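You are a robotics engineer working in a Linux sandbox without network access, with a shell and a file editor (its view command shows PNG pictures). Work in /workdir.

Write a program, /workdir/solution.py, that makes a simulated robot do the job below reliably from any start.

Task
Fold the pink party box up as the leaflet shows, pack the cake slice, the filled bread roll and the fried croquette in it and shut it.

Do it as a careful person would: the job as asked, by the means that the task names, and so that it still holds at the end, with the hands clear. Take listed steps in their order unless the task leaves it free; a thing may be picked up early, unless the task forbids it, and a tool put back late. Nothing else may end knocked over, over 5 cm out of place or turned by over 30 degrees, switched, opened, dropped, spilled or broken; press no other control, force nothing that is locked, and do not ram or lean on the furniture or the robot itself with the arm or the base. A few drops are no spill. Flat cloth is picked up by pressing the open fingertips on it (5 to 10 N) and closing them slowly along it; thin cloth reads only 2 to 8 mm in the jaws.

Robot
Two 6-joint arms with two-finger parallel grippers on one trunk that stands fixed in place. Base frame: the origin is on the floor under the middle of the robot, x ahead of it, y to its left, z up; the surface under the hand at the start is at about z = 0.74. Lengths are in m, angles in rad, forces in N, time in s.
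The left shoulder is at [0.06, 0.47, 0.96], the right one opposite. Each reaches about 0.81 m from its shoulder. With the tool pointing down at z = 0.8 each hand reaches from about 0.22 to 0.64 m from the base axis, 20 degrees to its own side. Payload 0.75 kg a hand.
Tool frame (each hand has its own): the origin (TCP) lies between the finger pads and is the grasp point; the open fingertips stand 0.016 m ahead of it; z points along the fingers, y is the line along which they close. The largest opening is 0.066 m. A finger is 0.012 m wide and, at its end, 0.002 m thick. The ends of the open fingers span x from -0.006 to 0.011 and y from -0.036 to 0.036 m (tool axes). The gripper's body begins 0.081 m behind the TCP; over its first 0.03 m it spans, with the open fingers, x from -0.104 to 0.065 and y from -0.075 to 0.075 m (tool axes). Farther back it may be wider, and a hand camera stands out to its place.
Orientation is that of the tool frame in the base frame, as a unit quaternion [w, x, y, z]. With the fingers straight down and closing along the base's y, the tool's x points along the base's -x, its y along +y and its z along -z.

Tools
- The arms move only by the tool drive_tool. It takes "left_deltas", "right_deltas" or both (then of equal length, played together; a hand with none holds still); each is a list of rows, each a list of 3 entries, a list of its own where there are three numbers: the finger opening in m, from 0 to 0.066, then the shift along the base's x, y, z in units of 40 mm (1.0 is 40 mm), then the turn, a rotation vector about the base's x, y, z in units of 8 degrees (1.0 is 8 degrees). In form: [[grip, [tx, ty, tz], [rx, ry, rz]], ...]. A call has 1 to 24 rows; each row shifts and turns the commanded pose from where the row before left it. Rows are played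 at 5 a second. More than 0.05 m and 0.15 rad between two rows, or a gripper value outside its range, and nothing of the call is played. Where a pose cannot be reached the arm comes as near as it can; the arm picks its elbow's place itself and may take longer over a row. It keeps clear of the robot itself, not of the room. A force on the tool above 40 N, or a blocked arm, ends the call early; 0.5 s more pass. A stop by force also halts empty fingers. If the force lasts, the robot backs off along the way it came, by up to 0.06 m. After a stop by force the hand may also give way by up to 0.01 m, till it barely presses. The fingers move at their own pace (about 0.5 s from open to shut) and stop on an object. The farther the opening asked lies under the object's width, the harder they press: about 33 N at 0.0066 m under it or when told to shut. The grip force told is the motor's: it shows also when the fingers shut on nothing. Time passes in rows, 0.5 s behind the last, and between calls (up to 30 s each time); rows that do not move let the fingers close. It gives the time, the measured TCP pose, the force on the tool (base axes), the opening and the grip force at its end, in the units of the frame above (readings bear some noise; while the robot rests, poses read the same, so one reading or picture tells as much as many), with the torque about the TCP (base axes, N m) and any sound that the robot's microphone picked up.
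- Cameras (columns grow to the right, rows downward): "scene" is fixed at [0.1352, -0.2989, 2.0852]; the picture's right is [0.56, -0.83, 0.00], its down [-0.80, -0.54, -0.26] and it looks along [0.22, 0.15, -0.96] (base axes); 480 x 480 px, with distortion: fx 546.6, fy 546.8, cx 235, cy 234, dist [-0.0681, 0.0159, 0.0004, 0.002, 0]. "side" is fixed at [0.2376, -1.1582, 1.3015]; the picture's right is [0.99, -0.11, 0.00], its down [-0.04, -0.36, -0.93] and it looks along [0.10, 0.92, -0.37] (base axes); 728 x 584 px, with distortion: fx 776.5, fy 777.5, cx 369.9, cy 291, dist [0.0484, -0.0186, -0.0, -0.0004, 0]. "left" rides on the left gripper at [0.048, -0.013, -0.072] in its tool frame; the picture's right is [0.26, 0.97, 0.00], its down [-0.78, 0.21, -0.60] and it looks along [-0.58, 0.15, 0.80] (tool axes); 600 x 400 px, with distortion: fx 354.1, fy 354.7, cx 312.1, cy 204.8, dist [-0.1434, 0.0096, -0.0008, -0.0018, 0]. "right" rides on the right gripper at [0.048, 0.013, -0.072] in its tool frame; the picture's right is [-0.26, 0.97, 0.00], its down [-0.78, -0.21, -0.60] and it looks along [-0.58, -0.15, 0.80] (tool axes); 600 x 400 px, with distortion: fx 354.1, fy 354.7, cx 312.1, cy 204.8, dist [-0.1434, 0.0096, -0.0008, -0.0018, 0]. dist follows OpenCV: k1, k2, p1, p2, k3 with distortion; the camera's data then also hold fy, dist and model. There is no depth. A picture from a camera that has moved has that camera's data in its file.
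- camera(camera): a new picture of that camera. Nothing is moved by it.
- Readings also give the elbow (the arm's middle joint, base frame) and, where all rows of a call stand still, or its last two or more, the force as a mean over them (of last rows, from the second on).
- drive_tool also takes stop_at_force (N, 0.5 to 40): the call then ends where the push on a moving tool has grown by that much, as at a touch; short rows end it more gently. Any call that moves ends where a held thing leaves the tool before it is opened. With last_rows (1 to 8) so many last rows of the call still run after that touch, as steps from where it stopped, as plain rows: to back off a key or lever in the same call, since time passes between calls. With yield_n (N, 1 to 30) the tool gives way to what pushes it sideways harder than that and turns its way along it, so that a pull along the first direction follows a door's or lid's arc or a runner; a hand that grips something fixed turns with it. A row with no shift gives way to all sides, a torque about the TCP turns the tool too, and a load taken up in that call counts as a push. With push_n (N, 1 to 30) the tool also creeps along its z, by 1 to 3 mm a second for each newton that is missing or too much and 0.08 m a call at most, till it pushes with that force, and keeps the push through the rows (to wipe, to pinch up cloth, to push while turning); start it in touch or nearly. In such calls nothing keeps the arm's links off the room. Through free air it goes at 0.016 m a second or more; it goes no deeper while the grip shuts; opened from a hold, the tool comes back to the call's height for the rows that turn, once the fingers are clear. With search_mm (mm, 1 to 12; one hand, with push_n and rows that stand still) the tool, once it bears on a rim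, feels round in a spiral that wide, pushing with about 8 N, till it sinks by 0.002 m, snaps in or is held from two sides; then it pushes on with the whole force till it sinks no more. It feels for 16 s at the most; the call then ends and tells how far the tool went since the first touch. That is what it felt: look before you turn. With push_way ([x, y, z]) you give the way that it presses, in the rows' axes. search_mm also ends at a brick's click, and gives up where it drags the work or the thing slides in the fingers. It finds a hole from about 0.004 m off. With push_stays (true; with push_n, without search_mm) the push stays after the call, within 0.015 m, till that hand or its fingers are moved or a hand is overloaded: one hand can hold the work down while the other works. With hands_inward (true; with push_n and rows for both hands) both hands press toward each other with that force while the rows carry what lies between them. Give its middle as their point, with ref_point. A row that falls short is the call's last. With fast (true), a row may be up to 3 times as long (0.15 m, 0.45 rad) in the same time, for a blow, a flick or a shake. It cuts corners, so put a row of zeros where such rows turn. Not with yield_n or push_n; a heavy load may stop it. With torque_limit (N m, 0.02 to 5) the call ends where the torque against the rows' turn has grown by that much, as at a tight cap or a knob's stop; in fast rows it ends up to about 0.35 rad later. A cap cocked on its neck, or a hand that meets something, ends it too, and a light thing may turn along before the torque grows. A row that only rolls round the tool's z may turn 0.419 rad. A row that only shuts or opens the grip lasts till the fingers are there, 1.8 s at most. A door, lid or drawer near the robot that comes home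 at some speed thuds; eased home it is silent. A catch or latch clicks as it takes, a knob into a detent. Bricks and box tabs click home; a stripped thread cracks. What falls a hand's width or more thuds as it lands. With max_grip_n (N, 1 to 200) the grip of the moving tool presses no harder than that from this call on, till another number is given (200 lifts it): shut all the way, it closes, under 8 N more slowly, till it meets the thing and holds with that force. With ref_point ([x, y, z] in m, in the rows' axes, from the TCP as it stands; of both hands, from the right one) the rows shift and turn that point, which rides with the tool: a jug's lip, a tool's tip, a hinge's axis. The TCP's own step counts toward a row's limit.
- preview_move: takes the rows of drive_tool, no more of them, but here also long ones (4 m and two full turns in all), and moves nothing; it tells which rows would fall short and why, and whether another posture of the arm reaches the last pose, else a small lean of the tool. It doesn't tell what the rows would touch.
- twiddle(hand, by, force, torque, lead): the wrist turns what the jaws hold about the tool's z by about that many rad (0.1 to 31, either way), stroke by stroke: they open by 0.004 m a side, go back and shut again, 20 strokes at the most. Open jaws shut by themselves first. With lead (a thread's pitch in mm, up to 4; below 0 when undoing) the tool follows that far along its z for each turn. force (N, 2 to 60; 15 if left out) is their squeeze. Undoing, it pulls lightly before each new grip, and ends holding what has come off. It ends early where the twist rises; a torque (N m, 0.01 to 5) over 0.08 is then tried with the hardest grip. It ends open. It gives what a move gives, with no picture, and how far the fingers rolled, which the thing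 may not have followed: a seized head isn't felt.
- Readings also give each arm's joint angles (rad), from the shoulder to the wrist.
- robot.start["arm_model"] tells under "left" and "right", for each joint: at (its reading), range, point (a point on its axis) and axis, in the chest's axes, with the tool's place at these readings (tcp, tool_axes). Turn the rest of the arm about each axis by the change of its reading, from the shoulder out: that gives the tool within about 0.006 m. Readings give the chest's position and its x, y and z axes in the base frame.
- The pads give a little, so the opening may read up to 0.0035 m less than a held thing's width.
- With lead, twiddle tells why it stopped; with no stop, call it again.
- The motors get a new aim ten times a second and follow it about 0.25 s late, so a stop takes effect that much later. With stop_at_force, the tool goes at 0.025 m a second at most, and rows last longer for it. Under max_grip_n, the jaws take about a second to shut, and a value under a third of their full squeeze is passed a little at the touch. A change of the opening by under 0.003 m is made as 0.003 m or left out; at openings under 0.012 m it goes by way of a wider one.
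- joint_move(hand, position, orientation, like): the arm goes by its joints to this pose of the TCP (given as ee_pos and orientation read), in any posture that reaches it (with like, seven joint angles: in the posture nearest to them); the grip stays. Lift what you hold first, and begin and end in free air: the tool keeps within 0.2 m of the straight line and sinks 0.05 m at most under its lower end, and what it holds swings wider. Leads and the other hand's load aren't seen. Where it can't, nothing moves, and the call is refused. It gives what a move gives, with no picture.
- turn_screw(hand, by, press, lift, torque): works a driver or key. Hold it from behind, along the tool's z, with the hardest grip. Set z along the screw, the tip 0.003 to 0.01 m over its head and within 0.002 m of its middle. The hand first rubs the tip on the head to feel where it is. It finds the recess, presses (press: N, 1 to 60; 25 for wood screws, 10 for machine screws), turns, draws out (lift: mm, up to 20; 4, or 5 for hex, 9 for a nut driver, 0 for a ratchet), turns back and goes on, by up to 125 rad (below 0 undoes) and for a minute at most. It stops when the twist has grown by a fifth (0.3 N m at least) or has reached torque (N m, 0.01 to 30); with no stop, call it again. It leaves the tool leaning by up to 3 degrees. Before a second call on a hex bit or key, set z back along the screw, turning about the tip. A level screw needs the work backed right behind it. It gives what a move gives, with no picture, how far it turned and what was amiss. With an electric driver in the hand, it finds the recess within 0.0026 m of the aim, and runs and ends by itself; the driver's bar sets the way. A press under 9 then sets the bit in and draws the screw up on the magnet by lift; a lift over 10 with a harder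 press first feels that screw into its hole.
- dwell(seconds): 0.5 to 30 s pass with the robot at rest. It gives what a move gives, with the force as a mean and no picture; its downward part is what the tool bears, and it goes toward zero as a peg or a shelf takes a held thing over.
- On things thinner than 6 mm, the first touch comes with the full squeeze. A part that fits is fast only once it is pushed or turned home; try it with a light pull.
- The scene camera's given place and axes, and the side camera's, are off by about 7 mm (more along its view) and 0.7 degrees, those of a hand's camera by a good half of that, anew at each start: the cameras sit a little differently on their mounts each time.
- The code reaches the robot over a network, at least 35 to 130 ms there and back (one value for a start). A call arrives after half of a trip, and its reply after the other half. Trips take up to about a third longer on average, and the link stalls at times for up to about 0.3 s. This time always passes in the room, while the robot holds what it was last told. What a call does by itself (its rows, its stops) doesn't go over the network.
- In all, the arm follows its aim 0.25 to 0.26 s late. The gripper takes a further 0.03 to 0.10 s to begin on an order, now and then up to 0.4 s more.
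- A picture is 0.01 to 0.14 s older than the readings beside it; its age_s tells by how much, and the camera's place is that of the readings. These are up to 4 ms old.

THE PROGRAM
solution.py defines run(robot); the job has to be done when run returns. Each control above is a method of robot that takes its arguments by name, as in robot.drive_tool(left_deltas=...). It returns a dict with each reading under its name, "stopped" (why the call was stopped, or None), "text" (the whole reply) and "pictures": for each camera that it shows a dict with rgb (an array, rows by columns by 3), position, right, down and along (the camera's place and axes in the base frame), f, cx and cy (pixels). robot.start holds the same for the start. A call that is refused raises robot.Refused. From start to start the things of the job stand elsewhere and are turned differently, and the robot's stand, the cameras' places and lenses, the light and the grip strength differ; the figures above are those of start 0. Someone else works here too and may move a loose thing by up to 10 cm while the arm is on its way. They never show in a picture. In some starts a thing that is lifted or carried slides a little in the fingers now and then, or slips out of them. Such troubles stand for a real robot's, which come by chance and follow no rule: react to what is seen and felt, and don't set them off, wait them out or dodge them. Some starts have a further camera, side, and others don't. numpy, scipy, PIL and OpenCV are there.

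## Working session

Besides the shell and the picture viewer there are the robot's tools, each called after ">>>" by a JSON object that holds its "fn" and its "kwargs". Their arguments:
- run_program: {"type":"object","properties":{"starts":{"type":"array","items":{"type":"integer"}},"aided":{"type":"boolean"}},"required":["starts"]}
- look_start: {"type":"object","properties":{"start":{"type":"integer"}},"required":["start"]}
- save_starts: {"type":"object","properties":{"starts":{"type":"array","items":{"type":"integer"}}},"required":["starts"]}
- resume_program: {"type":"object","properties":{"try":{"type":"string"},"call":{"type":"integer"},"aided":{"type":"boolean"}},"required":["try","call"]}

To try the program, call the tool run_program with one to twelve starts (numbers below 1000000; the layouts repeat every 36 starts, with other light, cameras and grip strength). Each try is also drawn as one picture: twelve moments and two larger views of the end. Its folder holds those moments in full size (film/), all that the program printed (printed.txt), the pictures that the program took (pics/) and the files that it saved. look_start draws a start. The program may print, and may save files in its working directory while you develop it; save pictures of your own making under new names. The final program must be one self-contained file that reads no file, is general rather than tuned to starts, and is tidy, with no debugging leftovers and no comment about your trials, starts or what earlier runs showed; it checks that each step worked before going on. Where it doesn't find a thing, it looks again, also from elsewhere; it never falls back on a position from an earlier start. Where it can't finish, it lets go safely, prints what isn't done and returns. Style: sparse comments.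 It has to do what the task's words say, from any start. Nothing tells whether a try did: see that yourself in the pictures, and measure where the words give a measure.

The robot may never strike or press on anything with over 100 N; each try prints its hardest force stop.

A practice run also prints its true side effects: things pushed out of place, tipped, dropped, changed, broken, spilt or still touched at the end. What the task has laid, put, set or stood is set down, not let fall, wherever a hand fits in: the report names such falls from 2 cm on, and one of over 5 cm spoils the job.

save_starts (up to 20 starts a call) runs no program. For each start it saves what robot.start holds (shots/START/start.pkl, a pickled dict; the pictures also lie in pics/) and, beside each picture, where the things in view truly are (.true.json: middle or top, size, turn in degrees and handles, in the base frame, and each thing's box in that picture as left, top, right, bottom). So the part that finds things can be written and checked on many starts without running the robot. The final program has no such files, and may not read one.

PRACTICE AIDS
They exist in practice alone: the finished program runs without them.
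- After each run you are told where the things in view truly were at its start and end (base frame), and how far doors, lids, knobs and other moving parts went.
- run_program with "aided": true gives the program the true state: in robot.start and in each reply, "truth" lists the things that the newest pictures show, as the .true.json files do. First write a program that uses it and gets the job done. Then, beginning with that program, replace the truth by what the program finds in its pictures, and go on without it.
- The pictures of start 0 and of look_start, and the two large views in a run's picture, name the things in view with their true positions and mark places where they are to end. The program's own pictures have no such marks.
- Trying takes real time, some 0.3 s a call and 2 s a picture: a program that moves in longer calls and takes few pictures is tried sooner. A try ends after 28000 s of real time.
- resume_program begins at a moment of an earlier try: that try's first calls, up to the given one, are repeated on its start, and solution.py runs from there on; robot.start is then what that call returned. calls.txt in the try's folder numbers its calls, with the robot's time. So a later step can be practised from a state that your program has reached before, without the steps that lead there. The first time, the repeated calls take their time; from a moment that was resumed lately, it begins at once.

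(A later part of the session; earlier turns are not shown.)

```bash
cd /workdir && cat dev/base.py
```

```text
class Bench(Motion):
    """Keeps track of the box and the foods, and moves them about the table."""
    SPOTS = {'base': [(0, 15), (0, -30)], 'back': [(0, 90)], 'lid': [(0, 165), (0, 230)], 'front': [(0, -100)], 'inner': [(0, -165)],
             ('side', 1): [(105, 0)], ('side', -1): [(-105, 0)]}

    def __init__(self, robot, start):
        super().__init__(robot, start)
        self.estimate, self.table, self.white, self.seen = Estimate(), None, {}, {}
        self.outcomes, self.attempt, self.locked = [{}], 0, False

    @property
    def box(self):
        return self.estimate.box

    @property
    def angles(self):
        return self.estimate.angles

    @property
    def foods(self):
        """Where they were last seen; those in the box go with it."""
        return {kind: food.carried(box, self.box) if food.inside(box) else food for kind, (food, box) in self.seen.items()}

    def raised(self):
        return [name for name, (R, _) in panel_frames(self.angles).items() if R[2, 2] < 0.99]

    def things(self, box, but=()):
        """Points on the raised panels and on the foods, were the box in that pose."""
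        now = self.box
        foods = [now.carried(box, f.points) if f.inside(now) else f.points for f in self.foods.values() if f.kind not in but]
        return np.vstack([panel_points(box, self.angles, [name for name in self.raised() if name not in but]), *foods])

    def move(self, goals):
        top = max(panel_points(self.box, {**self.angles, **angles}, PANELS)[:, 2].max() for angles in self.outcomes)
        self.travel(goals, max(top - TABLE + 28, 90))

    def parked(self, arm, y=480):
        return np.array([300, y * arm.side, TABLE + 200]), down(X), OPEN

    def picture(self, arm=None):
        name = arm.name if arm else 'scene'
        picture = self.estimate.place(Picture(self.robot.camera(camera=name)['pictures'][name], arm))
        if name not in self.white:
            self.white[name] = picture.table_colour()
        picture.balance(self.white[name])
        return picture

    def explain(self, pictures, shift):
        """Fit the likeliest outcome of the last step to the pictures. Gives how many rim samples agree and how many don't."""
        fits = []
        for angles in self.outcomes:
            estimate = copy.deepcopy(self.estimate)
            estimate.loosen(Estimate.BOX, (shift, shift, shift / 3))
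            estimate.loosen(np.r_[Estimate.OFFSET['left'], Estimate.OFFSET['right']], 0.04 * D)
            estimate.loosen(Estimate.FOLDS, np.where(np.abs(estimate.x[Estimate.FOLDS]) > 5, shift / 5, 0))
            estimate.fold(angles)
            agree, differ = np.sum([estimate.fit(picture) for picture in pictures], 0)
            fits.append((agree / 15 - differ - 12 * bool(fits), agree, differ, estimate))
        _, agree, differ, estimate = max(fits, key=lambda fit: fit[0])
        self.fits = fits  #DEV
        if agree > 3 * differ:
            self.estimate, self.outcomes = estimate, [{}]
            for arm in self.arms:
                arm.correct(estimate.x[Estimate.OFFSET[arm.name]])
        return agree, differ

    def views(self, arm, target, height):
        """The poses from which the arm's camera sees the target between the fingers."""
        options = []
        for bulk in range(0, 360, 30):
            for way, deg in [(0, 0)] + [(way, deg) for way in range(0, 360, 45) for deg in (17, 34)]:
                R = lean(heading(way), deg) @ down(heading(bulk))
                ray = R @ (-sin(22), 0, cos(22))
                p = target + ray * (height - 88 * R[2, 2]) / ray[2] - R @ (45, 0, -88)
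                if p[0] > 270 and p[1] * arm.side > -200:
                    options.append(Option(arm, [(p, R, OPEN)], bulk=heading(bulk)).rate(self.table, [np.zeros((0, 3))]))
        return [o for o in options if o.margin > 14]

    def lookout(self, arm, target):
        wanted = target + (-70, 190 * arm.side, 0)
        options = [o for o in self.views(arm, target, 220) if (o.p - target)[1] * arm.side > 130]
        if not options:
            return self.parked(arm)
        return min(options, key=lambda o: np.linalg.norm((o.p - wanted)[:2]) - 150 * o.bulk @ heading(-30 * arm.side)).poses[0]

    def find_box(self, picture, yaws):
        score, *pose = self.estimate.search(picture, yaws)
        if score > 0.4:
            self.estimate.put(Estimate.BOX, pose, (12, 12, 3))
            self.estimate.fit(picture)
        return score > 0.4

    def inspect(self, shift=5):
        """Look the box over with all cameras, and search for it if it isn't as expected."""
        self.let_go()
        expected = copy.deepcopy(self.estimate)
        for attempt in range(4):
            self.move({arm: self.lookout(arm, self.box(0, 40)) for arm in self.arms})
            pictures = [self.picture(), self.picture(self.left), self.picture(self.right)]
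            worked, (agree, differ) = self.outcomes[0], self.explain(pictures, shift)
            if agree > 3 * differ:
                for name in LEAVES:
                    if name in worked:
                        self.estimate.measure(pictures, name)
                return
            if attempt in (1, 2):
                self.move({arm: self.parked(arm, 400 + 60 * attempt) for arm in self.arms})
                pictures = [self.picture()]
            self.estimate = copy.deepcopy(expected)
            if attempt < 3:
                self.find_box(pictures[0], self.box.yaw + (np.arange(-45, 46, 3) if attempt < 2 else np.arange(0, 360, 4)))
        raise Trouble('the box is not found')

    def confirm(self, planned, *arms):
        """Check from where the hands are that the box still lies as planned, and refine its pose."""
        agree, differ = self.explain([self.picture(arm) for arm in arms], 4)
        if agree <= 3 * differ + 20:
            agree, differ = self.explain([self.picture()], 4)
        if 0 < differ >= agree / 3 or not self.box.near(planned, 14, 5):
            raise Trouble('the box has moved')

    def calibrate(self):
        """Look at the blank in postures far apart until the cameras' places on the hands are known."""
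        for arm, other in (self.arms, self.arms[::-1]):
            options = self.views(arm, self.box(0, 30), 110)
            joints, taken = np.array([arm.kin.inverse(o.p, o.R) * [1, 1, 1, 1, 1, 0.4] for o in options]), []
            while len(taken) < min(len(options) / 3, 7) and self.estimate.P.diagonal()[Estimate.CAMERA[arm.name][:3]].max() > 1.2:
                taken.append(np.linalg.norm(joints[:, None] - (joints[taken] if taken else joints.mean(0)), axis=2).min(1).argmax())
                self.move({arm: options[taken[-1]].poses[0], other: self.parked(other)})
                self.explain([self.picture(arm)], 0)

    def survey(self):
        """Find the blank, the table and the foods, and calibrate the arms and cameras on the blank."""
        self.estimate, self.table = Estimate(), None
        for y in (480, 600, 330):
            self.move({arm: self.parked(arm, y) for arm in self.arms})
            picture = self.picture()
            if self.find_box(picture, range(-180, 180, 4)):
                break
        else:
            raise Trouble('the blank is not found')
        self.table = Table(picture, self.estimate.silhouette(picture, self.estimate.x)[0])
        self.inspect(0)
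        self.calibrate()
        self.move({arm: self.parked(arm) for arm in self.arms})
        agree, differ = self.explain([self.picture()], 0)
        if agree <= 8 * differ:
            raise Trouble('the blank has moved')
        self.table = Table(picture, self.estimate.silhouette(picture, self.estimate.x)[0])
        self.table.widen(self.picture(self.right))
        self.find_foods()

    def find_foods(self):
        found, spots = {}, [(x, y) for y in (-250, -80, -380) for x in (350, 520)]
        for spot in [None, *spots]:
            if spot:
                options = self.views(self.right, np.r_[spot, TABLE], 200)
                self.move({self.left: self.parked(self.left), self.right: max(options, key=lambda o: -o.R[2, 2]).poses[0]})
            else:
                self.move({arm: self.parked(arm, 560) for arm in self.arms})
            for picture in [self.picture()] + ([self.picture(self.right)] if spot else []):
                found = {**{f.kind: f for f in find_foods(picture, self.table)}, **found}
            if len(found.keys() | {f.kind for f in self.foods.values() if f.inside(self.box)}) == len(Food.SIZES):
                self.seen.update({kind: (food, self.box) for kind, food in found.items()})
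                return
        raise Trouble('not found: ' + ', '.join(kind for kind in Food.SIZES if kind not in found))

    def approach(self, options, planned):
        """Bring the hands to just over their first poses, checking on the way that the box is still there."""
        height = max(max(o.p[2] for o in options) - TABLE + 30, self.things(planned)[:, 2].max(initial=0) - TABLE + 28, 90)
        goals = {o.arm: (o.arm.above(o.p, o.R, height), o.R, o.grip) for o in options}
        self.move({arm: goals.get(arm) or self.parked(arm) for arm in self.arms})
        self.confirm(planned, *goals)
        self.go({o.arm: [at(planned.carried(self.box, o.p) + Z * 15)] for o in options}, step=25)
        for o in options:
            o.arm.learn(12)

    def press(self, spots, force):
        self.go({arm: [at(p + Z * 5, step=6), at(p - Z, push=-Z * 3, step=3)] for arm, p in spots.items()})
        if any(arm.tip[2] > p[2] + 7 for arm, p in spots.items()):
            raise Trouble('something is in the way of the fingers')
        self.go({arm: [at(arm.tip, push=-Z * force)] for arm in spots})

    def footing(self, box):
        """The margin that the box leaves to the table's edge, the leaflet and the foods beside it."""
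        points = panel_points(box, self.angles, PANELS)
        beside = [f.gap(points) - 8 for f in self.foods.values() if not f.inside(self.box)]
        return min(box(*MIDDLE)[0] - self.table.near - 22, self.table.room(points), *beside)

    def draggers(self, box, goal):
        """Rated ways for a hand to press on the flat card and go along with it to that pose."""
        half, options = box.towards(goal, 0.5), []
        things = [self.things(box), self.things(goal)]
        spots = [(*spot, 3) for name, spots in self.SPOTS.items() if name not in self.raised() for spot in spots]
        for arm, spot, deg, bulk in product(self.arms, spots, (6, 20, 34), (0, 70, -70)):
            way = home(arm, half(*spot))
            R = lean(heading(way), deg) @ down(-heading(way + bulk))
            poses = [(b(*spot), b.R @ half.R.T @ R, 0) for b in (box, goal)]
            options.append(Option(arm, poses, deg / 10 + abs(bulk) / 30 + np.linalg.norm(spot - MIDDLE) / 60, spot=np.array(spot),
                                  margin=min(p[0] for p, _, _ in poses) - self.table.near, shared=1, graze=9).rate(self.table, things))
        return options

    def pinches(self, *boxes):
        """Ways to take an upright side between the pads, with the box in each of these poses."""
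        sides, height = [s for s in (1, -1) if self.angles['side', s] > 70], 44 if self.locked else 32
        return [Option(arm, [(box(s * 84, y, height), lean(box.y, tilt) @ down(box.y * bulk), 48) for box in boxes],
                       abs(y) / 10 + abs(tilt) / 10, side=s)
                for s, arm, y, tilt, bulk in product(sides, self.arms, (0, -20, 20), range(-36, 37, 12), (-1, 1))]

    def pinch(self, option, planned):
        """Take a side; this also stands it upright, while the box slides to suit the fingers."""
        self.go({option.arm: [at(planned.carried(self.box, option.p) - self.box.x * 2.5 * option.side, step=8)]})
        self.shut(option.arm, 20)
        if not 0.7 < option.arm.width < 7:
            raise Trouble('the side is not held')
        self.estimate.fold({('side', option.side): 90}, 2)

    def pull(self, option, goal):
        box, arm = self.box, option.arm
        self.approach([option], box)
        self.pinch(option, box)
        start, p, R = self.box, arm.tip, arm.R
        self.estimate.put(Estimate.BOX, np.r_[goal.c[:2], goal.yaw], (8, 8, 3))
        self.go({arm: [at(start.carried(b, p), b.R @ start.R.T @ R) for b in (start.towards(goal, 0.5), goal)]}, step=12)

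    def slide(self, hands, goal):
        box = self.box
        self.approach(hands, box)
        path = [self.box.towards(goal, t) for t in np.linspace(0, 1, 5)]
        self.press({o.arm: path[0](*o.spot) for o in hands}, 7)
        self.estimate.put(Estimate.BOX, np.r_[goal.c[:2], goal.yaw], (12, 12, 4 if len(hands) == 2 else 10))
        ways = {o.arm: [at(np.r_[b(*o.spot)[:2], o.arm.tip[2]], b.R @ box.R.T @ o.R, step=10,
                           push=5 * unit(b(*o.spot) - a(*o.spot) + 1e-6) - Z * 7) for a, b in zip(path, path[1:])] for o in hands}
        self.go({o.arm: ways[o.arm] + [at(push=-Z * 7), at(), at(goal(*o.spot) + Z * 20, step=10)] for o in hands})

    def mover(self, box, goal, least=0):
        """A way to move the box between these poses: by a side, or flat under the fingertips, where it takes both hands to turn it."""
        def apart(a, b):
            return (a.arm is self.left and np.linalg.norm(a.spot - b.spot) >= 135
                    and min((p[0] - q[0])[1] for p, q in zip(a.poses, b.poses)) > 90)

        for o in ranked(o.rate(self.table, [self.things(box), self.things(goal)]) for o in self.pinches(box, goal))[:1]:
            if o.margin > least + 3:
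                self.note('drag', goal, o.margin, [o])  #DEV
                return partial(self.pull, o, goal)
        options = self.draggers(box, goal)
        margin, *hands = choose(options, options, apart, lambda o: o)
        if margin > least:
            self.note('drag', goal, margin, hands)  #DEV
            return partial(self.slide, hands, goal)
        for o in ranked(options) if goal.yaw == box.yaw else ():
            if np.linalg.norm(o.spot - MIDDLE) < 120 and o.margin > least:
                self.note('drag', goal, o.margin, [o])  #DEV
                return partial(self.slide, [o], goal)

    def clearance(self, box, goal):
        """How far the card stays from the leaflet and from the robot's column on its way between these poses."""
        points = np.vstack([panel_points(box.towards(goal, t), self.angles, PANELS) for t in (0.3, 0.6, 1)])
        return min(self.table.room(points), np.hypot(*points.T[:2]).min() - COLUMN)

    def turning_place(self, spin):
        """Where there is both room and reach to turn the box by that much."""
        turns = [[centred(np.array([x, y, TABLE]), self.box.yaw + a) for a in (0, spin)]
                 for x in range(400, 299, -10) for y in range(60, 161, 20)]
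        turns.sort(key=lambda t: np.linalg.norm(t[0](*MIDDLE)[:2] - (400, 80)) / 10 - min(self.clearance(*t), 10))
        return next((t for t in turns[:20] if self.mover(*t)), turns[0])

    def drag(self, goal):
        """Move the box towards that pose; a wide turn is made in parts."""
        box = self.box
        spin = wrap(goal.yaw - box.yaw)
        if abs(spin) > 55:
            start, end = self.turning_place(45 * np.sign(spin))
            goal = end if box.near(start, 45, 1) else start
        elif self.clearance(box, goal) < -8:
            goal = centred(goal(*MIDDLE), box.yaw)
        half, level = box.towards(goal, 0.5), centred(goal(*MIDDLE), box.yaw)
        for part, least in [(goal, 0), (half, 0)] + [(level, 0)] * (not box.near(level, 15, 1)) + [(half, -8)]:
            move = self.mover(box, part, least)
            if move:
                move()
                return self.inspect(0)
        raise Trouble('the box is out of reach')

    def plan(self, box, step, least):
        """step(box) gives the worker's and the holder's options, the worked panels, and angles that these pass through."""
        if self.footing(box) <= least:
            return -np.inf, None, None
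        workers, holders, worked, states = step(box)
        riders = [name for name in states[-1] if name not in worked]
        things, now = self.things(box, worked + riders), panel_points(box, self.angles, worked + riders)
        last = np.vstack([things, panel_points(box, {**self.angles, **states[-1]}, riders)])
        swept = np.vstack([things] + [panel_points(box, {**self.angles, **angles}, worked + riders) for angles in states])
        margin, worker, holder = choose([o.rate(self.table, [things, things, last], now, least) for o in workers], holders,
                                        lambda a, b: a.line == b.line, lambda o: o.rate(self.table, [swept], now, least), least)
        return min(margin, self.footing(box)), worker, holder

    def best_pose(self, step, usual):
        """The pose nearest to the usual one that leaves a step a good margin, or else the best one; and that margin."""
        best, goal = -15, usual
        changes = sorted(np.mgrid[-60:61:20, -40:41:40, -10:11:10].reshape(3, -1).T, key=lambda d: np.linalg.norm(d * (1, 1, 3)))
        for scale, enough in ((1, 10), (0.4, 5)):
            x, y, yaw = *goal.c[:2], goal.yaw
            for change in changes:
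                if best >= enough:
                    break
                pose = Pose(*((x, y, yaw) + change * scale))
                margin = self.plan(pose, step, best + 1)[0]
                if margin > best + 1:
                    best, goal = margin, pose
        self.note('goal', goal, best, [])  #DEV
        return goal, best

    def arrange(self, step, usual):
        """Drag the box to where a step can be done, at or near its usual pose; gives the hands' options there."""
        goal, wanted = None, 4
        for _ in range(14):
            margin, *hands = self.plan(self.box, step, wanted) if self.box.near(usual, 110, 19) else [-np.inf]
            if margin > wanted:
                self.note('plan', self.box, margin, hands)  #DEV
                return hands
            if goal:
                wanted -= 2 * (self.box.near(goal, 20, 8) and wanted > -6)
                self.drag(goal)
            else:
                goal, best = self.best_pose(step, usual)
                if best < -8:
                    break
                wanted = min(wanted, best - 3)
        raise Trouble('no place is found for the next step')

    def engage(self, step, usual, force=20):
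        """Hold the box down with one hand and bring the other to its place; gives that one's option."""
        worker, holder = self.arrange(step, usual)
        planned = self.box
        self.approach([worker, holder], planned)
        if holder.grip:
            self.pinch(holder, planned)
        else:
            self.press({holder.arm: planned.carried(self.box, holder.p)}, force)
        self.confirm(planned, worker.arm)
        return worker

    def grasps(self, food, askew):
        """Ways to take a food: the fingertips' place, the hand's orientation, the width between the pads and a cost."""
        ways = {'cake slice': [(90, 42, 0), (0, 54, 6)], 'croquette': [(90, 24, 0), (60, 30, 8), (120, 30, 8), (0, 58, 14)],
                'bread roll': [(a, 51, 0) for a in range(0, 180, 30)]}[food.kind]
        for angle, width, cost in ways:
            for flip in (0, 180) if askew or not cost else ():
                closing = rot(Z, angle + flip) @ food.axis
                for tilt in (0, 12, -12, 24, -24, 33, -33, 40, -40):
                    R = rot(closing, tilt) @ frame(-Z, closing)
                    p = food.centre + Z * food.height / 2 + R[:, 2] * (food.height / 2 - food.height / 4 - 3 * sin(abs(tilt))) / cos(tilt)
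                    yield p, R, width, cost + abs(tilt) / 8 + max(-(R @ (-sin(22), 0, cos(22)))[2] * -20 + 15, 0)

    def transfers(self, food, places, height, askew):
        """Rated ways to take the food to one of these places: a Food, the floor's height, the hand's lean and a cost."""
        things, options = self.things(self.box, [food.kind]), []
        for (p, R, width, cost), (place, floor, tilt, extra) in product(self.grasps(food, askew), places):
            spin = tilt @ frame(Z, place.axis) @ frame(Z, R[:, 0] * [1, 1, 0] if food.kind == 'bread roll' else food.axis).T
            p1, angle = place.centre + spin @ (p - food.centre) + Z * floor, rotvec(spin)
            span = max(np.ptp(food.points @ R[:, 1]), width)
            poses = [(p, R, min(span + 22, OPEN)), ((p + p1) / 2 + Z * height, turn(angle / 2) @ R, width),
                     (p1, spin @ R, min(span + 7, OPEN))]
            option = Option(self.right, poses, cost + extra + np.linalg.norm(angle), width=width, height=height, up=tilt[:, 2],
                            margin=min(jaw_gap(things, *pose) for pose in poses[::2]))
            option.place = place  #DEV
            options.append(option.rate(self.table, [things], least=-2))
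        return ranked(options)

    def spot(self, kind, near):
        """Look for a food near that point with the right hand's camera."""
        found = [f for f in find_foods(self.picture(self.right), self.table, near[:2], (70, 70), 1) if f.kind == kind]
        if not found:
            raise Trouble(f'the {kind} is not where it should be')
        self.seen[kind] = min(found, key=lambda f: np.linalg.norm(f.centre - near)), self.box

    def sight(self, kind, transfers):
        """Hover over a food until the way chosen to move it still suits what the hand's camera shows."""
        planned = None
        for _ in range(4):
            ways = transfers(self.foods[kind])
            if not ways:
                raise Trouble(f'no way is found to move the {kind}')
            for o in ways if planned else ():
                if o.merit > ways[0].merit - 8 and np.linalg.norm(o.p - planned.p) < 25 and np.trace(o.R @ planned.R.T) > 2.8:
                    return o
            planned = ways[0]
            self.move({self.right: (planned.p + planned.R @ (12, 0, -75), planned.R, OPEN), self.left: self.lookout(self.left, self.box(0, 60))})
            self.spot(kind, planned.p)
        raise Trouble(f'the {kind} keeps moving')

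    def carry(self, kind, transfers, before_placing=lambda p: p):
        """Take a food to another place with the right hand, or put it back if that can't be done."""
        arm, o = self.right, self.sight(kind, transfers)
        self.note('carry', o.place, o.margin, [o])  #DEV
        (p, R, grip), _, (p1, R1, grip1) = o.poses
        self.go({arm: [at(p - R[:, 2] * 33, R)]}, step=20, free=True)
        centre = self.foods[kind].centre
        self.spot(kind, p)
        if np.linalg.norm(self.foods[kind].centre - centre) > 4 + self.attempt:
            raise Trouble(f'the {kind} has moved')
        self.go({arm: [at(p - R[:, 2] * 25, grip=grip), at(p, step=8)]})
        self.shut(arm, 4)
        held, rise = arm.width, o.up * o.height / o.up[2]
        if not o.width - 14 < held < o.width + 2:
            raise Trouble(f'the {kind} is not held well')
        try:
            self.go({arm: [at(p + Z * o.height, step=12), at(p1 + rise + Z * 5, R1)]}, step=20, free=True)
            p1 = before_placing(p1)
            self.go({arm: [at(p1 + rise - o.up * 5, step=5)]}, free=True)
        except Trouble:
            if arm.width > held - 7:
                self.go({arm: [at(p + Z * o.height, R, step=20), at(p + Z * 2, step=8)]})
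            raise
        if arm.width < held - 7:
            raise Trouble(f'the {kind} has slipped')
        self.go({arm: [at(p1 + o.up * min(o.height - 6, 15), step=10), at(p1, step=4)]})
        self.open(arm, grip1)
        self.go({arm: [at(p1 + R1 @ (0, 0, -30), step=10), at(p1 + R1 @ (0, 0, -75) + Z * 10),
                       at(p1 + R1 @ (12, 0, -75) + Z * 10, grip=OPEN)]})
        self.spot(kind, p1)
```

```bash
cd /workdir && cat dev/job.py
```

```text
def arc(hinge, out, deg, r, t=0):
    """The point r from the crease and t outside the middle of a panel folded by deg."""
    return hinge + (out * cos(deg) + Z * sin(deg)) * r + (out * sin(deg) - Z * cos(deg)) * t


def on_roll(box, angles, r):
    return on_panel(box, 'inner', dict(zip(('front', 'top', 'inner'), angles)), 0, -131.5 - r)


def on_lid(box, angles, r, x=0, inside=0):
    return on_panel(box, 'lid', dict(zip(('back', 'lid'), angles)), x, 124.6 + r, inside)


def ear_way(box, s, e, R, start, peak=155, r=45, grip=40):
    """Waypoints that roll the outer fingertip round an ear's crease, low down so that the side stays upright."""
    u, v = box.x * s, box.y * e
    hinge = box(s * 84, e * 63.2, 17)
    corners = [R @ (k, np.sign(R[:, 1] @ u) * t, 0) for k in (-6, 6) for t in (0, 2)]
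    way, p, angles = [], None, np.linspace(peak, start - 4, 13)
    for a, b in zip(angles, np.r_[angles[1:], start - 14]):
        n = u * cos((a + b) / 2) + v * sin((a + b) / 2)
        corner = min(corners, key=lambda c: c @ n) * [1, 1, 0]
        if p is None:
            p = hinge + (v * cos(a) - u * sin(a)) * r + n * 1.5 - corner
        way.append(at(p + pad(R, u, grip), R, grip, push=-n * (a + 30) / 130))
        p = hinge + rot(Z, (b - a) * s * e) @ (p + corner - hinge) - corner
    return [at(way[-1][0] + u * 13 - v * 10, R, OPEN)] + way[::-1]


def roll_way(box, R):
    """Waypoints for the inner finger to curl the front over the ears, while the outer one comes to back the wall."""
    out, way = -box.y, []
    for front, curl in ((35, 16), (48, 28), (60, 40), (69, 50), (75, 62), (79, 76), (82, 90), (85, 104), (87, 118), (89, 132),
                        (90, 146), (90, 160), (90, 172)):
        angles, total = (front, curl / 2, curl / 2), front + curl
        if total < 112:
            p = on_roll(box, angles, 56.5) - Z * 17 + out * 9
        else:
            p = on_roll(box, angles, 43) + out * 2 * (total < 180) + Z * 6 * abs(R[2, 0])
        grip = min(OPEN, (box(0, -68) - p) @ out + np.interp(total, (185, 215), (24, 0))) if total > 170 else OPEN
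        way.append(at(p - pad(R, out, grip), R, grip, push=arc(0, out, min(total, 190), 0, -np.interp(total, (60, 180, 230), (1, 4, 3)))))
    return [at(way[0][0] + out * 20, R, OPEN)] + way


def wing_way(box):
    """Waypoints that lift the lid by its near wing and so crease the back wall."""
    return [at(on_lid(box, angles, 68, -72, 26), lean(-box.y, sum(angles) * 0.38) @ down(box.y), 0)
            for angles in ((0, 0), (10, 4), (25, 8), (45, 12), (66, 12))]


def lid_way(box, path, depth=-1.5, force=1.5):
    """Waypoints for the inner finger to push the lid over, while the other one backs the rear wall."""
    R, way = lean(box.y, 38) @ down(box.x), []
    for *angles, r in path:
        if angles[0] < 65:
            p, push = on_lid(box, angles, r) - Z * 30 - box.y * 4, -box.y * force
        else:
            inward = arc(0, box.y, sum(angles), 0, -1)
            p, push = on_lid(box, angles, r) + inward * depth, inward * force
        way.append(at(p + pad(R, -box.y), R, OPEN, push))
    return way


class Job(Bench):
    FAR_SIDE, WALLS, LID, SHUT = Pose(360, 135, 12), Pose(418, 60, 2), Pose(408, -125, 2), Pose(385, 10, 0)
    SLOTS = {'croquette': (8, 41, 24), 'bread roll': (-39, -2, 0), 'cake slice': (30, -6, 0)}      # x, y and the hand's lean
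    ASIDE = -255

    def holds(self, spots):
        """Ways to press on one of these spots with shut fingers."""
        return [Option(a, [(p, lean(heading(home(a, p) + way), deg) @ down(heading(home(a, p) + bulk)), 0)], cost + deg / 10,
                       line=line, graze=6, margin=p[0] - self.table.near)
                for a in self.arms for line, p, cost in spots
                for way, deg in [(0, 10)] + [(way, deg) for way in (-60, -30, 0, 30, 60) for deg in (22, 34)]
                for bulk in (50, 95, 140, 180, 220, 265, 310)]

    def pushers(self, hinges, out, length, last):
        """Ways to push a panel's edge with the pad of the outer finger, up to last(hinge)."""
        along, options, skews = np.cross(Z, out), [], ((20, 12, 26)[self.attempt % 3], 27)
        for arm, (line, hinge), tilt, tip_in, bulk, skew in product(self.arms, hinges, (-30, -20, -10, 10, 20, 30), (12, 17), (-1, 1), skews):
            R = rot(Z, skew * np.sign(tilt)) @ lean(along, tilt) @ lean(out, tip_in) @ down(along * bulk)
            tips = (arc(hinge, out, 0, length + 10), OPEN), (arc(hinge, out, 90, length - 14), 59), last(hinge)
            poses = [(p + pad(R, out, grip), R, grip) for p, grip in tips]
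            inset = (hinge + out * length)[0] - self.table.near
            options.append(Option(arm, poses, abs(line) / 20 + abs(tilt) / 10 + (17 - tip_in) / 3 + 8 * (skew != skews[0]),
                                  line=line, reach=555, margin=max(inset - 14, -inset - 4)))
        return options

    def lift_edge(self, arm, hinge, out, length, top):
        """Lift a panel off the table by the friction on its edge, so that it stays ajar. Gives the felt crease."""
        edge, force = arc(hinge, out, 0, length, 1.5), (10, 13, 8)[self.attempt % 3]
        self.go({arm: [at(edge + out * 10 + Z * 3, step=5), at(edge + out * 10, push=-Z * 2.5, step=3),
                       at(edge, push=-Z * 2.5 - out * 3, step=4), at(push=-Z * 2.5 - out * force)]})
        miss = arm.tip - edge
        felt = hinge + out * np.clip(miss @ out + 2, -8, 8) + Z * np.clip(miss[2], -4, 4)
        self.go({arm: [at(push=-Z * k - out * force) for k in (1.2, 0)] +
                      [at(arc(hinge, out, a, length, 1.5), push=-out * force) for a in (2, 6, *np.linspace(14, top, 4))]})
        self.go({arm: [at(arc(felt, out, top * 0.6, length + 6, 1.5)), at(arc(felt, out, 0, length + 8, -4), step=8)]})
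        return felt

    def fold_over(self, worker, name, hinge, out, length, top, hold):
        """Lift a panel, get beneath it, and hold it folded to top so that it springs back to where it should stand."""
        arm, R = worker.arm, worker.R
        hinge = hinge + pad(R, out) + Z * 6 * abs(R[2, 0])
        if self.angles[name] < 12:
            hinge = self.lift_edge(arm, hinge, out, length, 42)

        def over(a, push):
            grip = np.interp(a, (80, 150), (OPEN, 16))
            return at(arc(hinge, out, a, length - 14, 1.5) + pad(R, out, grip - OPEN), grip=grip, push=arc(0, out, a, 0, -push))

        way = [at(arc(hinge, out, 0, length + 6, 1.5) + Z * 2, step=4), at(arc(hinge, out, 0, length - 1, 1.5) + Z * 2, push=-out * 3, step=4)]
        way += [at(arc(hinge, out, a, length, 1.5) + R[:, 2] * 12, push=-out * 5) for a in range(18, 72, 9)]
        self.go({arm: way + [over(a, np.interp(a, (140, 170), (4, 11))) for a in np.linspace(80, top, 9)]}, hold=hold)
        self.go({arm: [over(a, 0) for a in np.linspace(top - 10, 80, 4)] +
                      [at(arc(hinge, out, 72, length - 5, 3)), at(arc(hinge, out, 76, length + 20, 3))]})

    def fold_side(self, s):
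        side, ears, lines = ('side', s), [('ear', s, 1), ('ear', s, -1)], (-45, 0, 45)

        def step(box):
            out = box.x * s
            return (self.pushers([(y, box(s * 81.5, y, 1.5)) for y in lines], out, 58.2, lambda c: (arc(c, out, 165, 44), 16)),
                    self.holds([(y, box(-s * 50, y + d, 3), abs(d) / 5) for y in lines for d in (-20, 0, 20) if abs(y + d) < 50]),
                    [side], [{side: 135}, {side: 160, **dict.fromkeys(ears, -77)}])

        if s > 0 and not self.attempt:
            self.arrange(step, self.FAR_SIDE)
            self.calibrate()
        worker = self.engage(step, self.FAR_SIDE if s > 0 else self.WALLS)
        self.outcomes = [{side: a, **dict.fromkeys(ears, e)} for a, e in ((92, -35), (92, -15), (60, -15), (20, 0), (0, 0))]
        self.fold_over(worker, side, self.box(s * 81.5, worker.line, 1.5), self.box.x * s, 58.2, 167, 30)

    def fold_ear(self, s, e):
        ear = 'ear', s, e

        def step(box):
            options = []
            for arm, tilt, bulk in product(self.arms, (24, 30), (-1, 1)):
                way = ear_way(box, s, e, lean(box.y * e, tilt) @ down(box.y * bulk), self.angles[ear])
                options.append(Option(arm, [way[i][:3] for i in (0, 4, 9, -1)], abs(tilt - 28) / 10, reach=580))
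            return (options, self.holds([(0, box(-s * x, -e * y, 3), y / 10) for x in (0, 25, 50) for y in (-20, 0, 20, 40)]),
                    [('side', s), ear], [{ear: a} for a in (45, 90, 135)])

        worker = self.engage(step, self.WALLS)
        self.outcomes = [{('side', s): 82, ear: a} for a in (87, self.angles[ear])]
        arm, way = worker.arm, ear_way(self.box, s, e, worker.R, min(self.angles[ear], 70))
        self.go({arm: way}, hold=12)
        self.go({arm: [at(*point[:3]) for point in way[-2:-7:-1]] + [at(way[-6][0] + Z * 70)]})

    def raise_front(self):
        """The hand that holds a side lifts the box a little, so that the other gets a finger under the front."""
        def step(box):
            return (self.pushers([(0, box(0, -128, 1.5))], -box.y, 60, lambda _: (on_roll(box, (82, 28, 28), 44), OPEN)),
                    self.pinches(box), ['front', 'top', 'inner'], [dict(front=70, top=25, inner=25)])

        worker = self.engage(step, self.WALLS)
        sides = {('side', s): self.angles['side', s] - 2 for s in (1, -1)}
        self.outcomes = [dict(front=a, top=b, inner=b) | sides for a, b in ((41, 10), (15, 8), (0, 8), (0, 0))]
        arm, R, box, out = worker.arm, worker.R, self.box, -self.box.y
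        holder = self.left if arm is self.right else self.right
        level, shift = holder.aim(), pad(R, out) + Z * 6 * abs(R[2, 0])
        self.go({arm: [at(box(0, -198, 2) + shift, step=4)], holder: [at(level[0] + Z * 11, rot(box.x, -2) @ level[1], step=4)]})
        way = [at(box(0, -184, 2) + shift, push=-out * 2, step=4)]
        way += [at(on_roll(box, a, 56.5) + shift + R[:, 2] * 12, push=-out * 2)
                for a in ((3, 10, 10), (8, 15, 15), (15, 19, 19), (25, 22, 22), (37, 24, 24))]
        way += [at(on_roll(box, a, 44) + shift, push=-out * 2) for a in ((50, 25, 25), (62, 26, 26), (72, 27, 27), (82, 28, 28))]
        self.go({arm: way, holder: [at(), at(), at(*level, step=4)]}, hold=2)
        self.go({arm: [at(on_roll(box, a, 44) + shift) for a in ((62, 22, 22), (45, 16, 16))] +
                      [at(on_roll(box, (30, 10, 10), 70) + shift + Z * 20)]})

    def square_side(self, s):
        box, things = self.box, [self.things(self.box)]
        options = ranked(o.rate(self.table, things) for o in self.pinches(box) if o.side == s)
        if not options:
            raise Trouble('a side is out of reach')
        self.note('square', box, options[0].margin, options[:1])  #DEV
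        self.approach(options[:1], box)
        self.pinch(options[0], box)
        self.inspect()

    def roll_front(self):
        """Curl the front over the ears, then squeeze and rock the double wall until its tabs click into their slots."""
        def step(box):
            options = []
            for arm, tilt, bulk in product(self.arms, (-20, -10, 0, 10, 20), (-1, 1)):
                way = roll_way(box, lean(box.x, tilt) @ down(box.x * bulk))
                options.append(Option(arm, [way[i][:3] for i in (0, 8, -1)], abs(tilt) / 10, reach=570))
            return options, self.pinches(box), ['front', 'top', 'inner', ('ear', 1, -1), ('ear', -1, -1)], [dict(front=90, top=45, inner=45)]

        rolled = self.angles['front'] > 80
        for s in (1, -1):
            if not rolled and (self.attempt or self.angles['side', s] < 87):
                self.square_side(s)
        worker = self.engage(step, self.WALLS)
        self.outcomes = [dict(front=a, top=b, inner=c) for a, b, c in ((90, 90, 90), (50, 30, 70), (47, 12, 45), (45, 12, 12))]
        arm, R, box = worker.arm, worker.R, self.box
        self.go({arm: [at(box(0, -100, 95)), at(box(0, -50, 95)), at(box(0, -50, 25), step=10)] if rolled else roll_way(box, R)})
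        for _ in range(8):
            self.go({arm: [at(grip=32), at(box(0, -59, 14), lean(box.y, -7) @ R, step=6)]})
            self.shut(arm, 200)
            for tilt in (0, 7):
                self.go({arm: [at(R=lean(box.y, tilt) @ R)]}, hold=1)
            self.locked = arm.width < 12 and self.clicks > 0
            self.open(arm, 30)
            self.go({arm: [at(R=R)]})
            if self.locked:
                del self.outcomes[1:]
                self.estimate.fold({name: 90 for s in (-1, 1) for name in (('side', s), ('ear', s, -1))}, 1)
                self.go({arm: [at(box(0, -63, 85)), at(box(0, -60, 80), grip=0)]}, hold=2, free=True)
                self.go({arm: [at(box(0, -60, 61), push=-Z * 20, step=5)]}, hold=2)
                self.go({arm: [at(), at(box(0, -63, 85))]})
                break

    def fold_wing(self, s):
        wing = 'wing', s

        def step(box):
            out = box.x * s
            return (self.pushers([(0, box(s * 77.2, 201, 1.5))], out, 49.8, lambda c: (arc(c, out, 165, 36), 16)),
                    self.holds([(0, box(-s * x, 201 + d, 3), abs(d) / 5 + (55 - x) / 10) for x in (25, 40, 55) for d in (-20, 0, 20)]),
                    [wing], [{wing: 135}])

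        worker = self.engage(step, self.LID)
        self.outcomes = [{wing: a} for a in (98, 60, 20, 0)]
        self.fold_over(worker, wing, self.box(s * 77.2, 201, 1.5), self.box.x * s, 49.8, 163, 25)

    def fold_flap(self):
        """Only part way: the flap's spring against the front wall is what keeps the lid shut."""
        def step(box):
            lines = (-30, 0, 30)
            return (self.pushers([(x, box(x, 247.1, 1.5)) for x in lines], box.y, 49.6, lambda c: (arc(c, box.y, 120, 36), 38)),
                    self.holds([(x, box(x + d, y, 3), abs(d) / 5) for x in lines for d in (-15, 0, 15) for y in (135, 150)]),
                    ['flap'], [{'flap': 120}])

        worker = self.engage(step, self.LID)
        self.outcomes = [{'flap': a} for a in (70, 45, 20, 0)]
        self.fold_over(worker, 'flap', self.box(worker.line, 247.1, 1.5), self.box.y, 49.6, 118, 25)

    def set_aside(self, kind):
        food, table = self.foods[kind], self.table
        others = [f for f in self.foods.values() if f is not food]
        taken = np.vstack([panel_points(self.box, self.angles, PANELS)] + [f.points for f in others])
        spots = [np.array([x, y, TABLE]) for x in range(260, 561, 20) for y in range(self.ASIDE - 25, -460, -20)
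                 if x > table.near + 50 and y > table.right + 50]
        spots = [p for p in spots if table.room(p[None]) > 70 and np.linalg.norm((taken - p)[:, :2], axis=1).min() > 62]
        if not spots:
            raise Trouble(f'no room is found for the {kind}')
        spot = min(spots, key=lambda p: np.linalg.norm(p - food.centre) + 2 * max(p[0] - 500, 0))
        places = [(Food(kind, spot, heading(a)), 1, np.eye(3), abs(sin(a)) * 4) for a in range(0, 360, 45)]
        clear = all(f.gap(np.linspace(food.centre, spot, 30)) > 48 for f in others)
        self.carry(kind, lambda food: self.transfers(food, places, 16 if clear else 42, True))

    def packed(self, kind):
        """In the box and, as far as can be had, out of the way of the lid's wings and flap; these nudge round things aside."""
        food = self.foods[kind]
        x, y, _ = ((food.points - self.box.c) @ self.box.R).T
        clear = np.abs(x).max() < 68 and y.min() > -48
        return food.inside(self.box) and (clear or kind != 'cake slice' or self.attempt > 2)

    def pack(self, kind):
        self.arrange(self.lid_step, self.SHUT)
        box, others = self.box, [f for f in self.foods.values() if f.kind != kind]
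        x, y, deg = self.SLOTS[kind]
        places = [(Food(kind, box(x + dx, y + dy), box.x * way), 5 + deg / 10, lean(-box.y, deg), np.hypot(dx, dy) / 1.5)
                  for way in (1, -1) for dx in (0, -5, 5) for dy in (0, -4, 4)]
        places = [place for place in places if all(f.gap(place[0].points) > 4 for f in others)]

        def aim(p):
            self.confirm(box, self.left)
            return box.carried(self.box, p)

        if not self.transfers(self.foods[kind], places, 74, False):
            self.set_aside(kind)
        self.carry(kind, lambda food: self.transfers(food, places, 74, False), aim)

    def raise_back(self):
        def step(box):
            way = wing_way(box)
            return ([Option(self.left, [(*way[0][:2], 36), way[2][:3], way[-1][:3]])],
                    self.holds([(0, box(x, y, 3), x / 10) for x in (0, 25) for y in (-10, 10)]),
                    ['back', 'lid', 'flap', ('wing', 1), ('wing', -1)], [{'back': 70}])

        arm = self.engage(step, self.SHUT).arm
        self.outcomes = [dict(back=a, lid=b) for a, b in ((26, 0), (10, 15), (0, 0))]
        way = wing_way(self.box)
        self.go({arm: [at(way[0][0], step=8)]})
        self.shut(arm, 6)
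        self.go({arm: way}, step=15, hold=20)
        self.go({arm: [way[-2]]})
        self.open(arm, 30)
        self.go({arm: [at(arm.tip - arm.R[:, 2] * 70)]})

    def lid_step(self, box):
        way = lid_way(box, ((25, 0, 124), (62, 10, 124), (90, 90, 50)))
        holds = [(box(0, -58, 62), lean(-box.y, 58) @ down(box.x), 0), (box(0, -51, 92), lean(-box.y, 36) @ down(box.x), 0)]
        return [Option(self.left, [point[:3] for point in way], shared=2, graze=99)], [Option(self.right, holds, graze=99)], [], [{}]

    def shut_lid(self):
        worker, holder = self.arrange(self.lid_step, self.SHUT)
        arm, other, planned = worker.arm, holder.arm, self.box
        self.approach([holder], planned)
        self.press({other: planned.carried(self.box, holder.p)}, 8)
        self.confirm(planned, other)
        self.outcomes = [dict(back=a, lid=b, flap=c) for a, b, c in ((88, 92, 87), (85, 75, 75), (59, 54, 60), (50, 25, 65), (26, 5, 70))]
        box, out = self.box, self.box.y
        p, R, grip, *_ = lid_way(box, [(25, 0, 124)])[0]

        def lower(lid, ways):
            self.go({arm: lid_way(box, [(90, lid, 50 / sin(lid))], 2, 4), **ways})
            if arm.tip[2] > arm.aim()[0][2] + 12:
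                raise Trouble('the lid does not go down')

        self.travel({arm: (p + out * 25, R, grip)}, 210)
        self.go({arm: lid_way(box, ((25, 5, 124), (45, 5, 124), (62, 10, 124), (70, 10, 66), (85, 14, 66), (90, 25, 66), (90, 40, 52),
                                    (90, 54, 47), (90, 56, 58)))})
        self.go({other: [at(other.tip), at(other.tip + Z * 5 - out * 2, step=3), at(box(0, -105, 72))]})
        self.go({arm: lid_way(box, [(90, 61, 57)]), other: [at(box(0, -115, 125), holder.poses[1][1]), at(box(0, -73, 135))]})
        self.go({other: [at(box(0, y, z), push=out * 2, step=8) for y, z in ((-63, 105), (-51, 92))]})
        for y, z, lid in ((-52, 82, 66), (-54, 71, 76)):
            lower(lid, {other: [at(box(0, y, z), push=out * 2, step=8)]})
        self.go({other: [at(box(0, -100, 92))]})
        for lid in (83, 90):
            lower(lid, {})
        self.go({other: [at(box(0, -40, 92)), at(box(0, -40, 62), push=-Z * 4, step=6)]}, hold=10)
        self.go({arm: [at(arm.tip + Z * 60 + out * 10, step=10)], other: [at(other.tip), at(other.tip + Z * 60, step=10)]})

    def steps(self):
        """What is to be done: its name, how, and whether it is done."""
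        def folded(name, least):
            return lambda: self.angles[name] > least

        steps = [('find the things', self.survey, lambda: bool(self.foods))]
        steps += [('clear the table', lambda: self.set_aside(min(self.in_the_way(), key=lambda f: f.centre[1]).kind), lambda: not self.in_the_way())]
        steps += [('fold up a side', partial(self.fold_side, s), folded(('side', s), 75)) for s in (1, -1)]
        steps += [('fold in an ear', partial(self.fold_ear, s, e), folded(('ear', s, e), 76 - 6 * e)) for e in (1, -1) for s in (1, -1)]
        steps += [('raise the front', self.raise_front, folded('front', 25)),
                  ('lock the front wall', self.roll_front, lambda: self.locked and self.angles['front'] > 80)]
        steps += [('fold a wing of the lid', partial(self.fold_wing, s), folded(('wing', s), 80)) for s in (1, -1)]
        steps += [('fold the flap of the lid', self.fold_flap, folded('flap', 55))]
        steps += [('raise the back wall', self.raise_back, lambda: self.angles['back'] + self.angles['lid'] > 18)]
        steps += [('pack the ' + kind, partial(self.pack, kind), partial(self.packed, kind)) for kind in self.SLOTS]
        return steps + [('shut the lid', self.shut_lid, lambda: self.angles['back'] + self.angles['lid'] > 170)]

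    def in_the_way(self):
        return [f for f in self.foods.values() if f.centre[1] > self.ASIDE]

    def see_through(self, action, done):
        """Do a step until it is seen to be done; after a trouble, nothing is tried before the box is found again."""
        troubles, unsure = 0, False
        for self.attempt in range(10):
            try:
                if unsure:
                    self.recover()
                unsure = False
                if done() or troubles > 5:
                    break
                action()
                if self.outcomes != [{}]:
                    self.inspect()
            except Trouble as trouble:
                print('trying again:', trouble)
                troubles, unsure = troubles + 1, True
        return not unsure and done()

    def recover(self):
        self.let_go()
        if self.foods:
            self.inspect()
            if self.angles['back'] < 40:
                with suppress(Trouble):
                    self.find_foods()


def run(robot):
    job = Job(robot, robot.start)
    steps = job.steps()
    while steps and job.see_through(*steps[0][1:]):
        steps.pop(0)
    if steps:
        with suppress(Trouble):
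            job.let_go()
        print('not done:', ', '.join(name for name, _, _ in steps))
```

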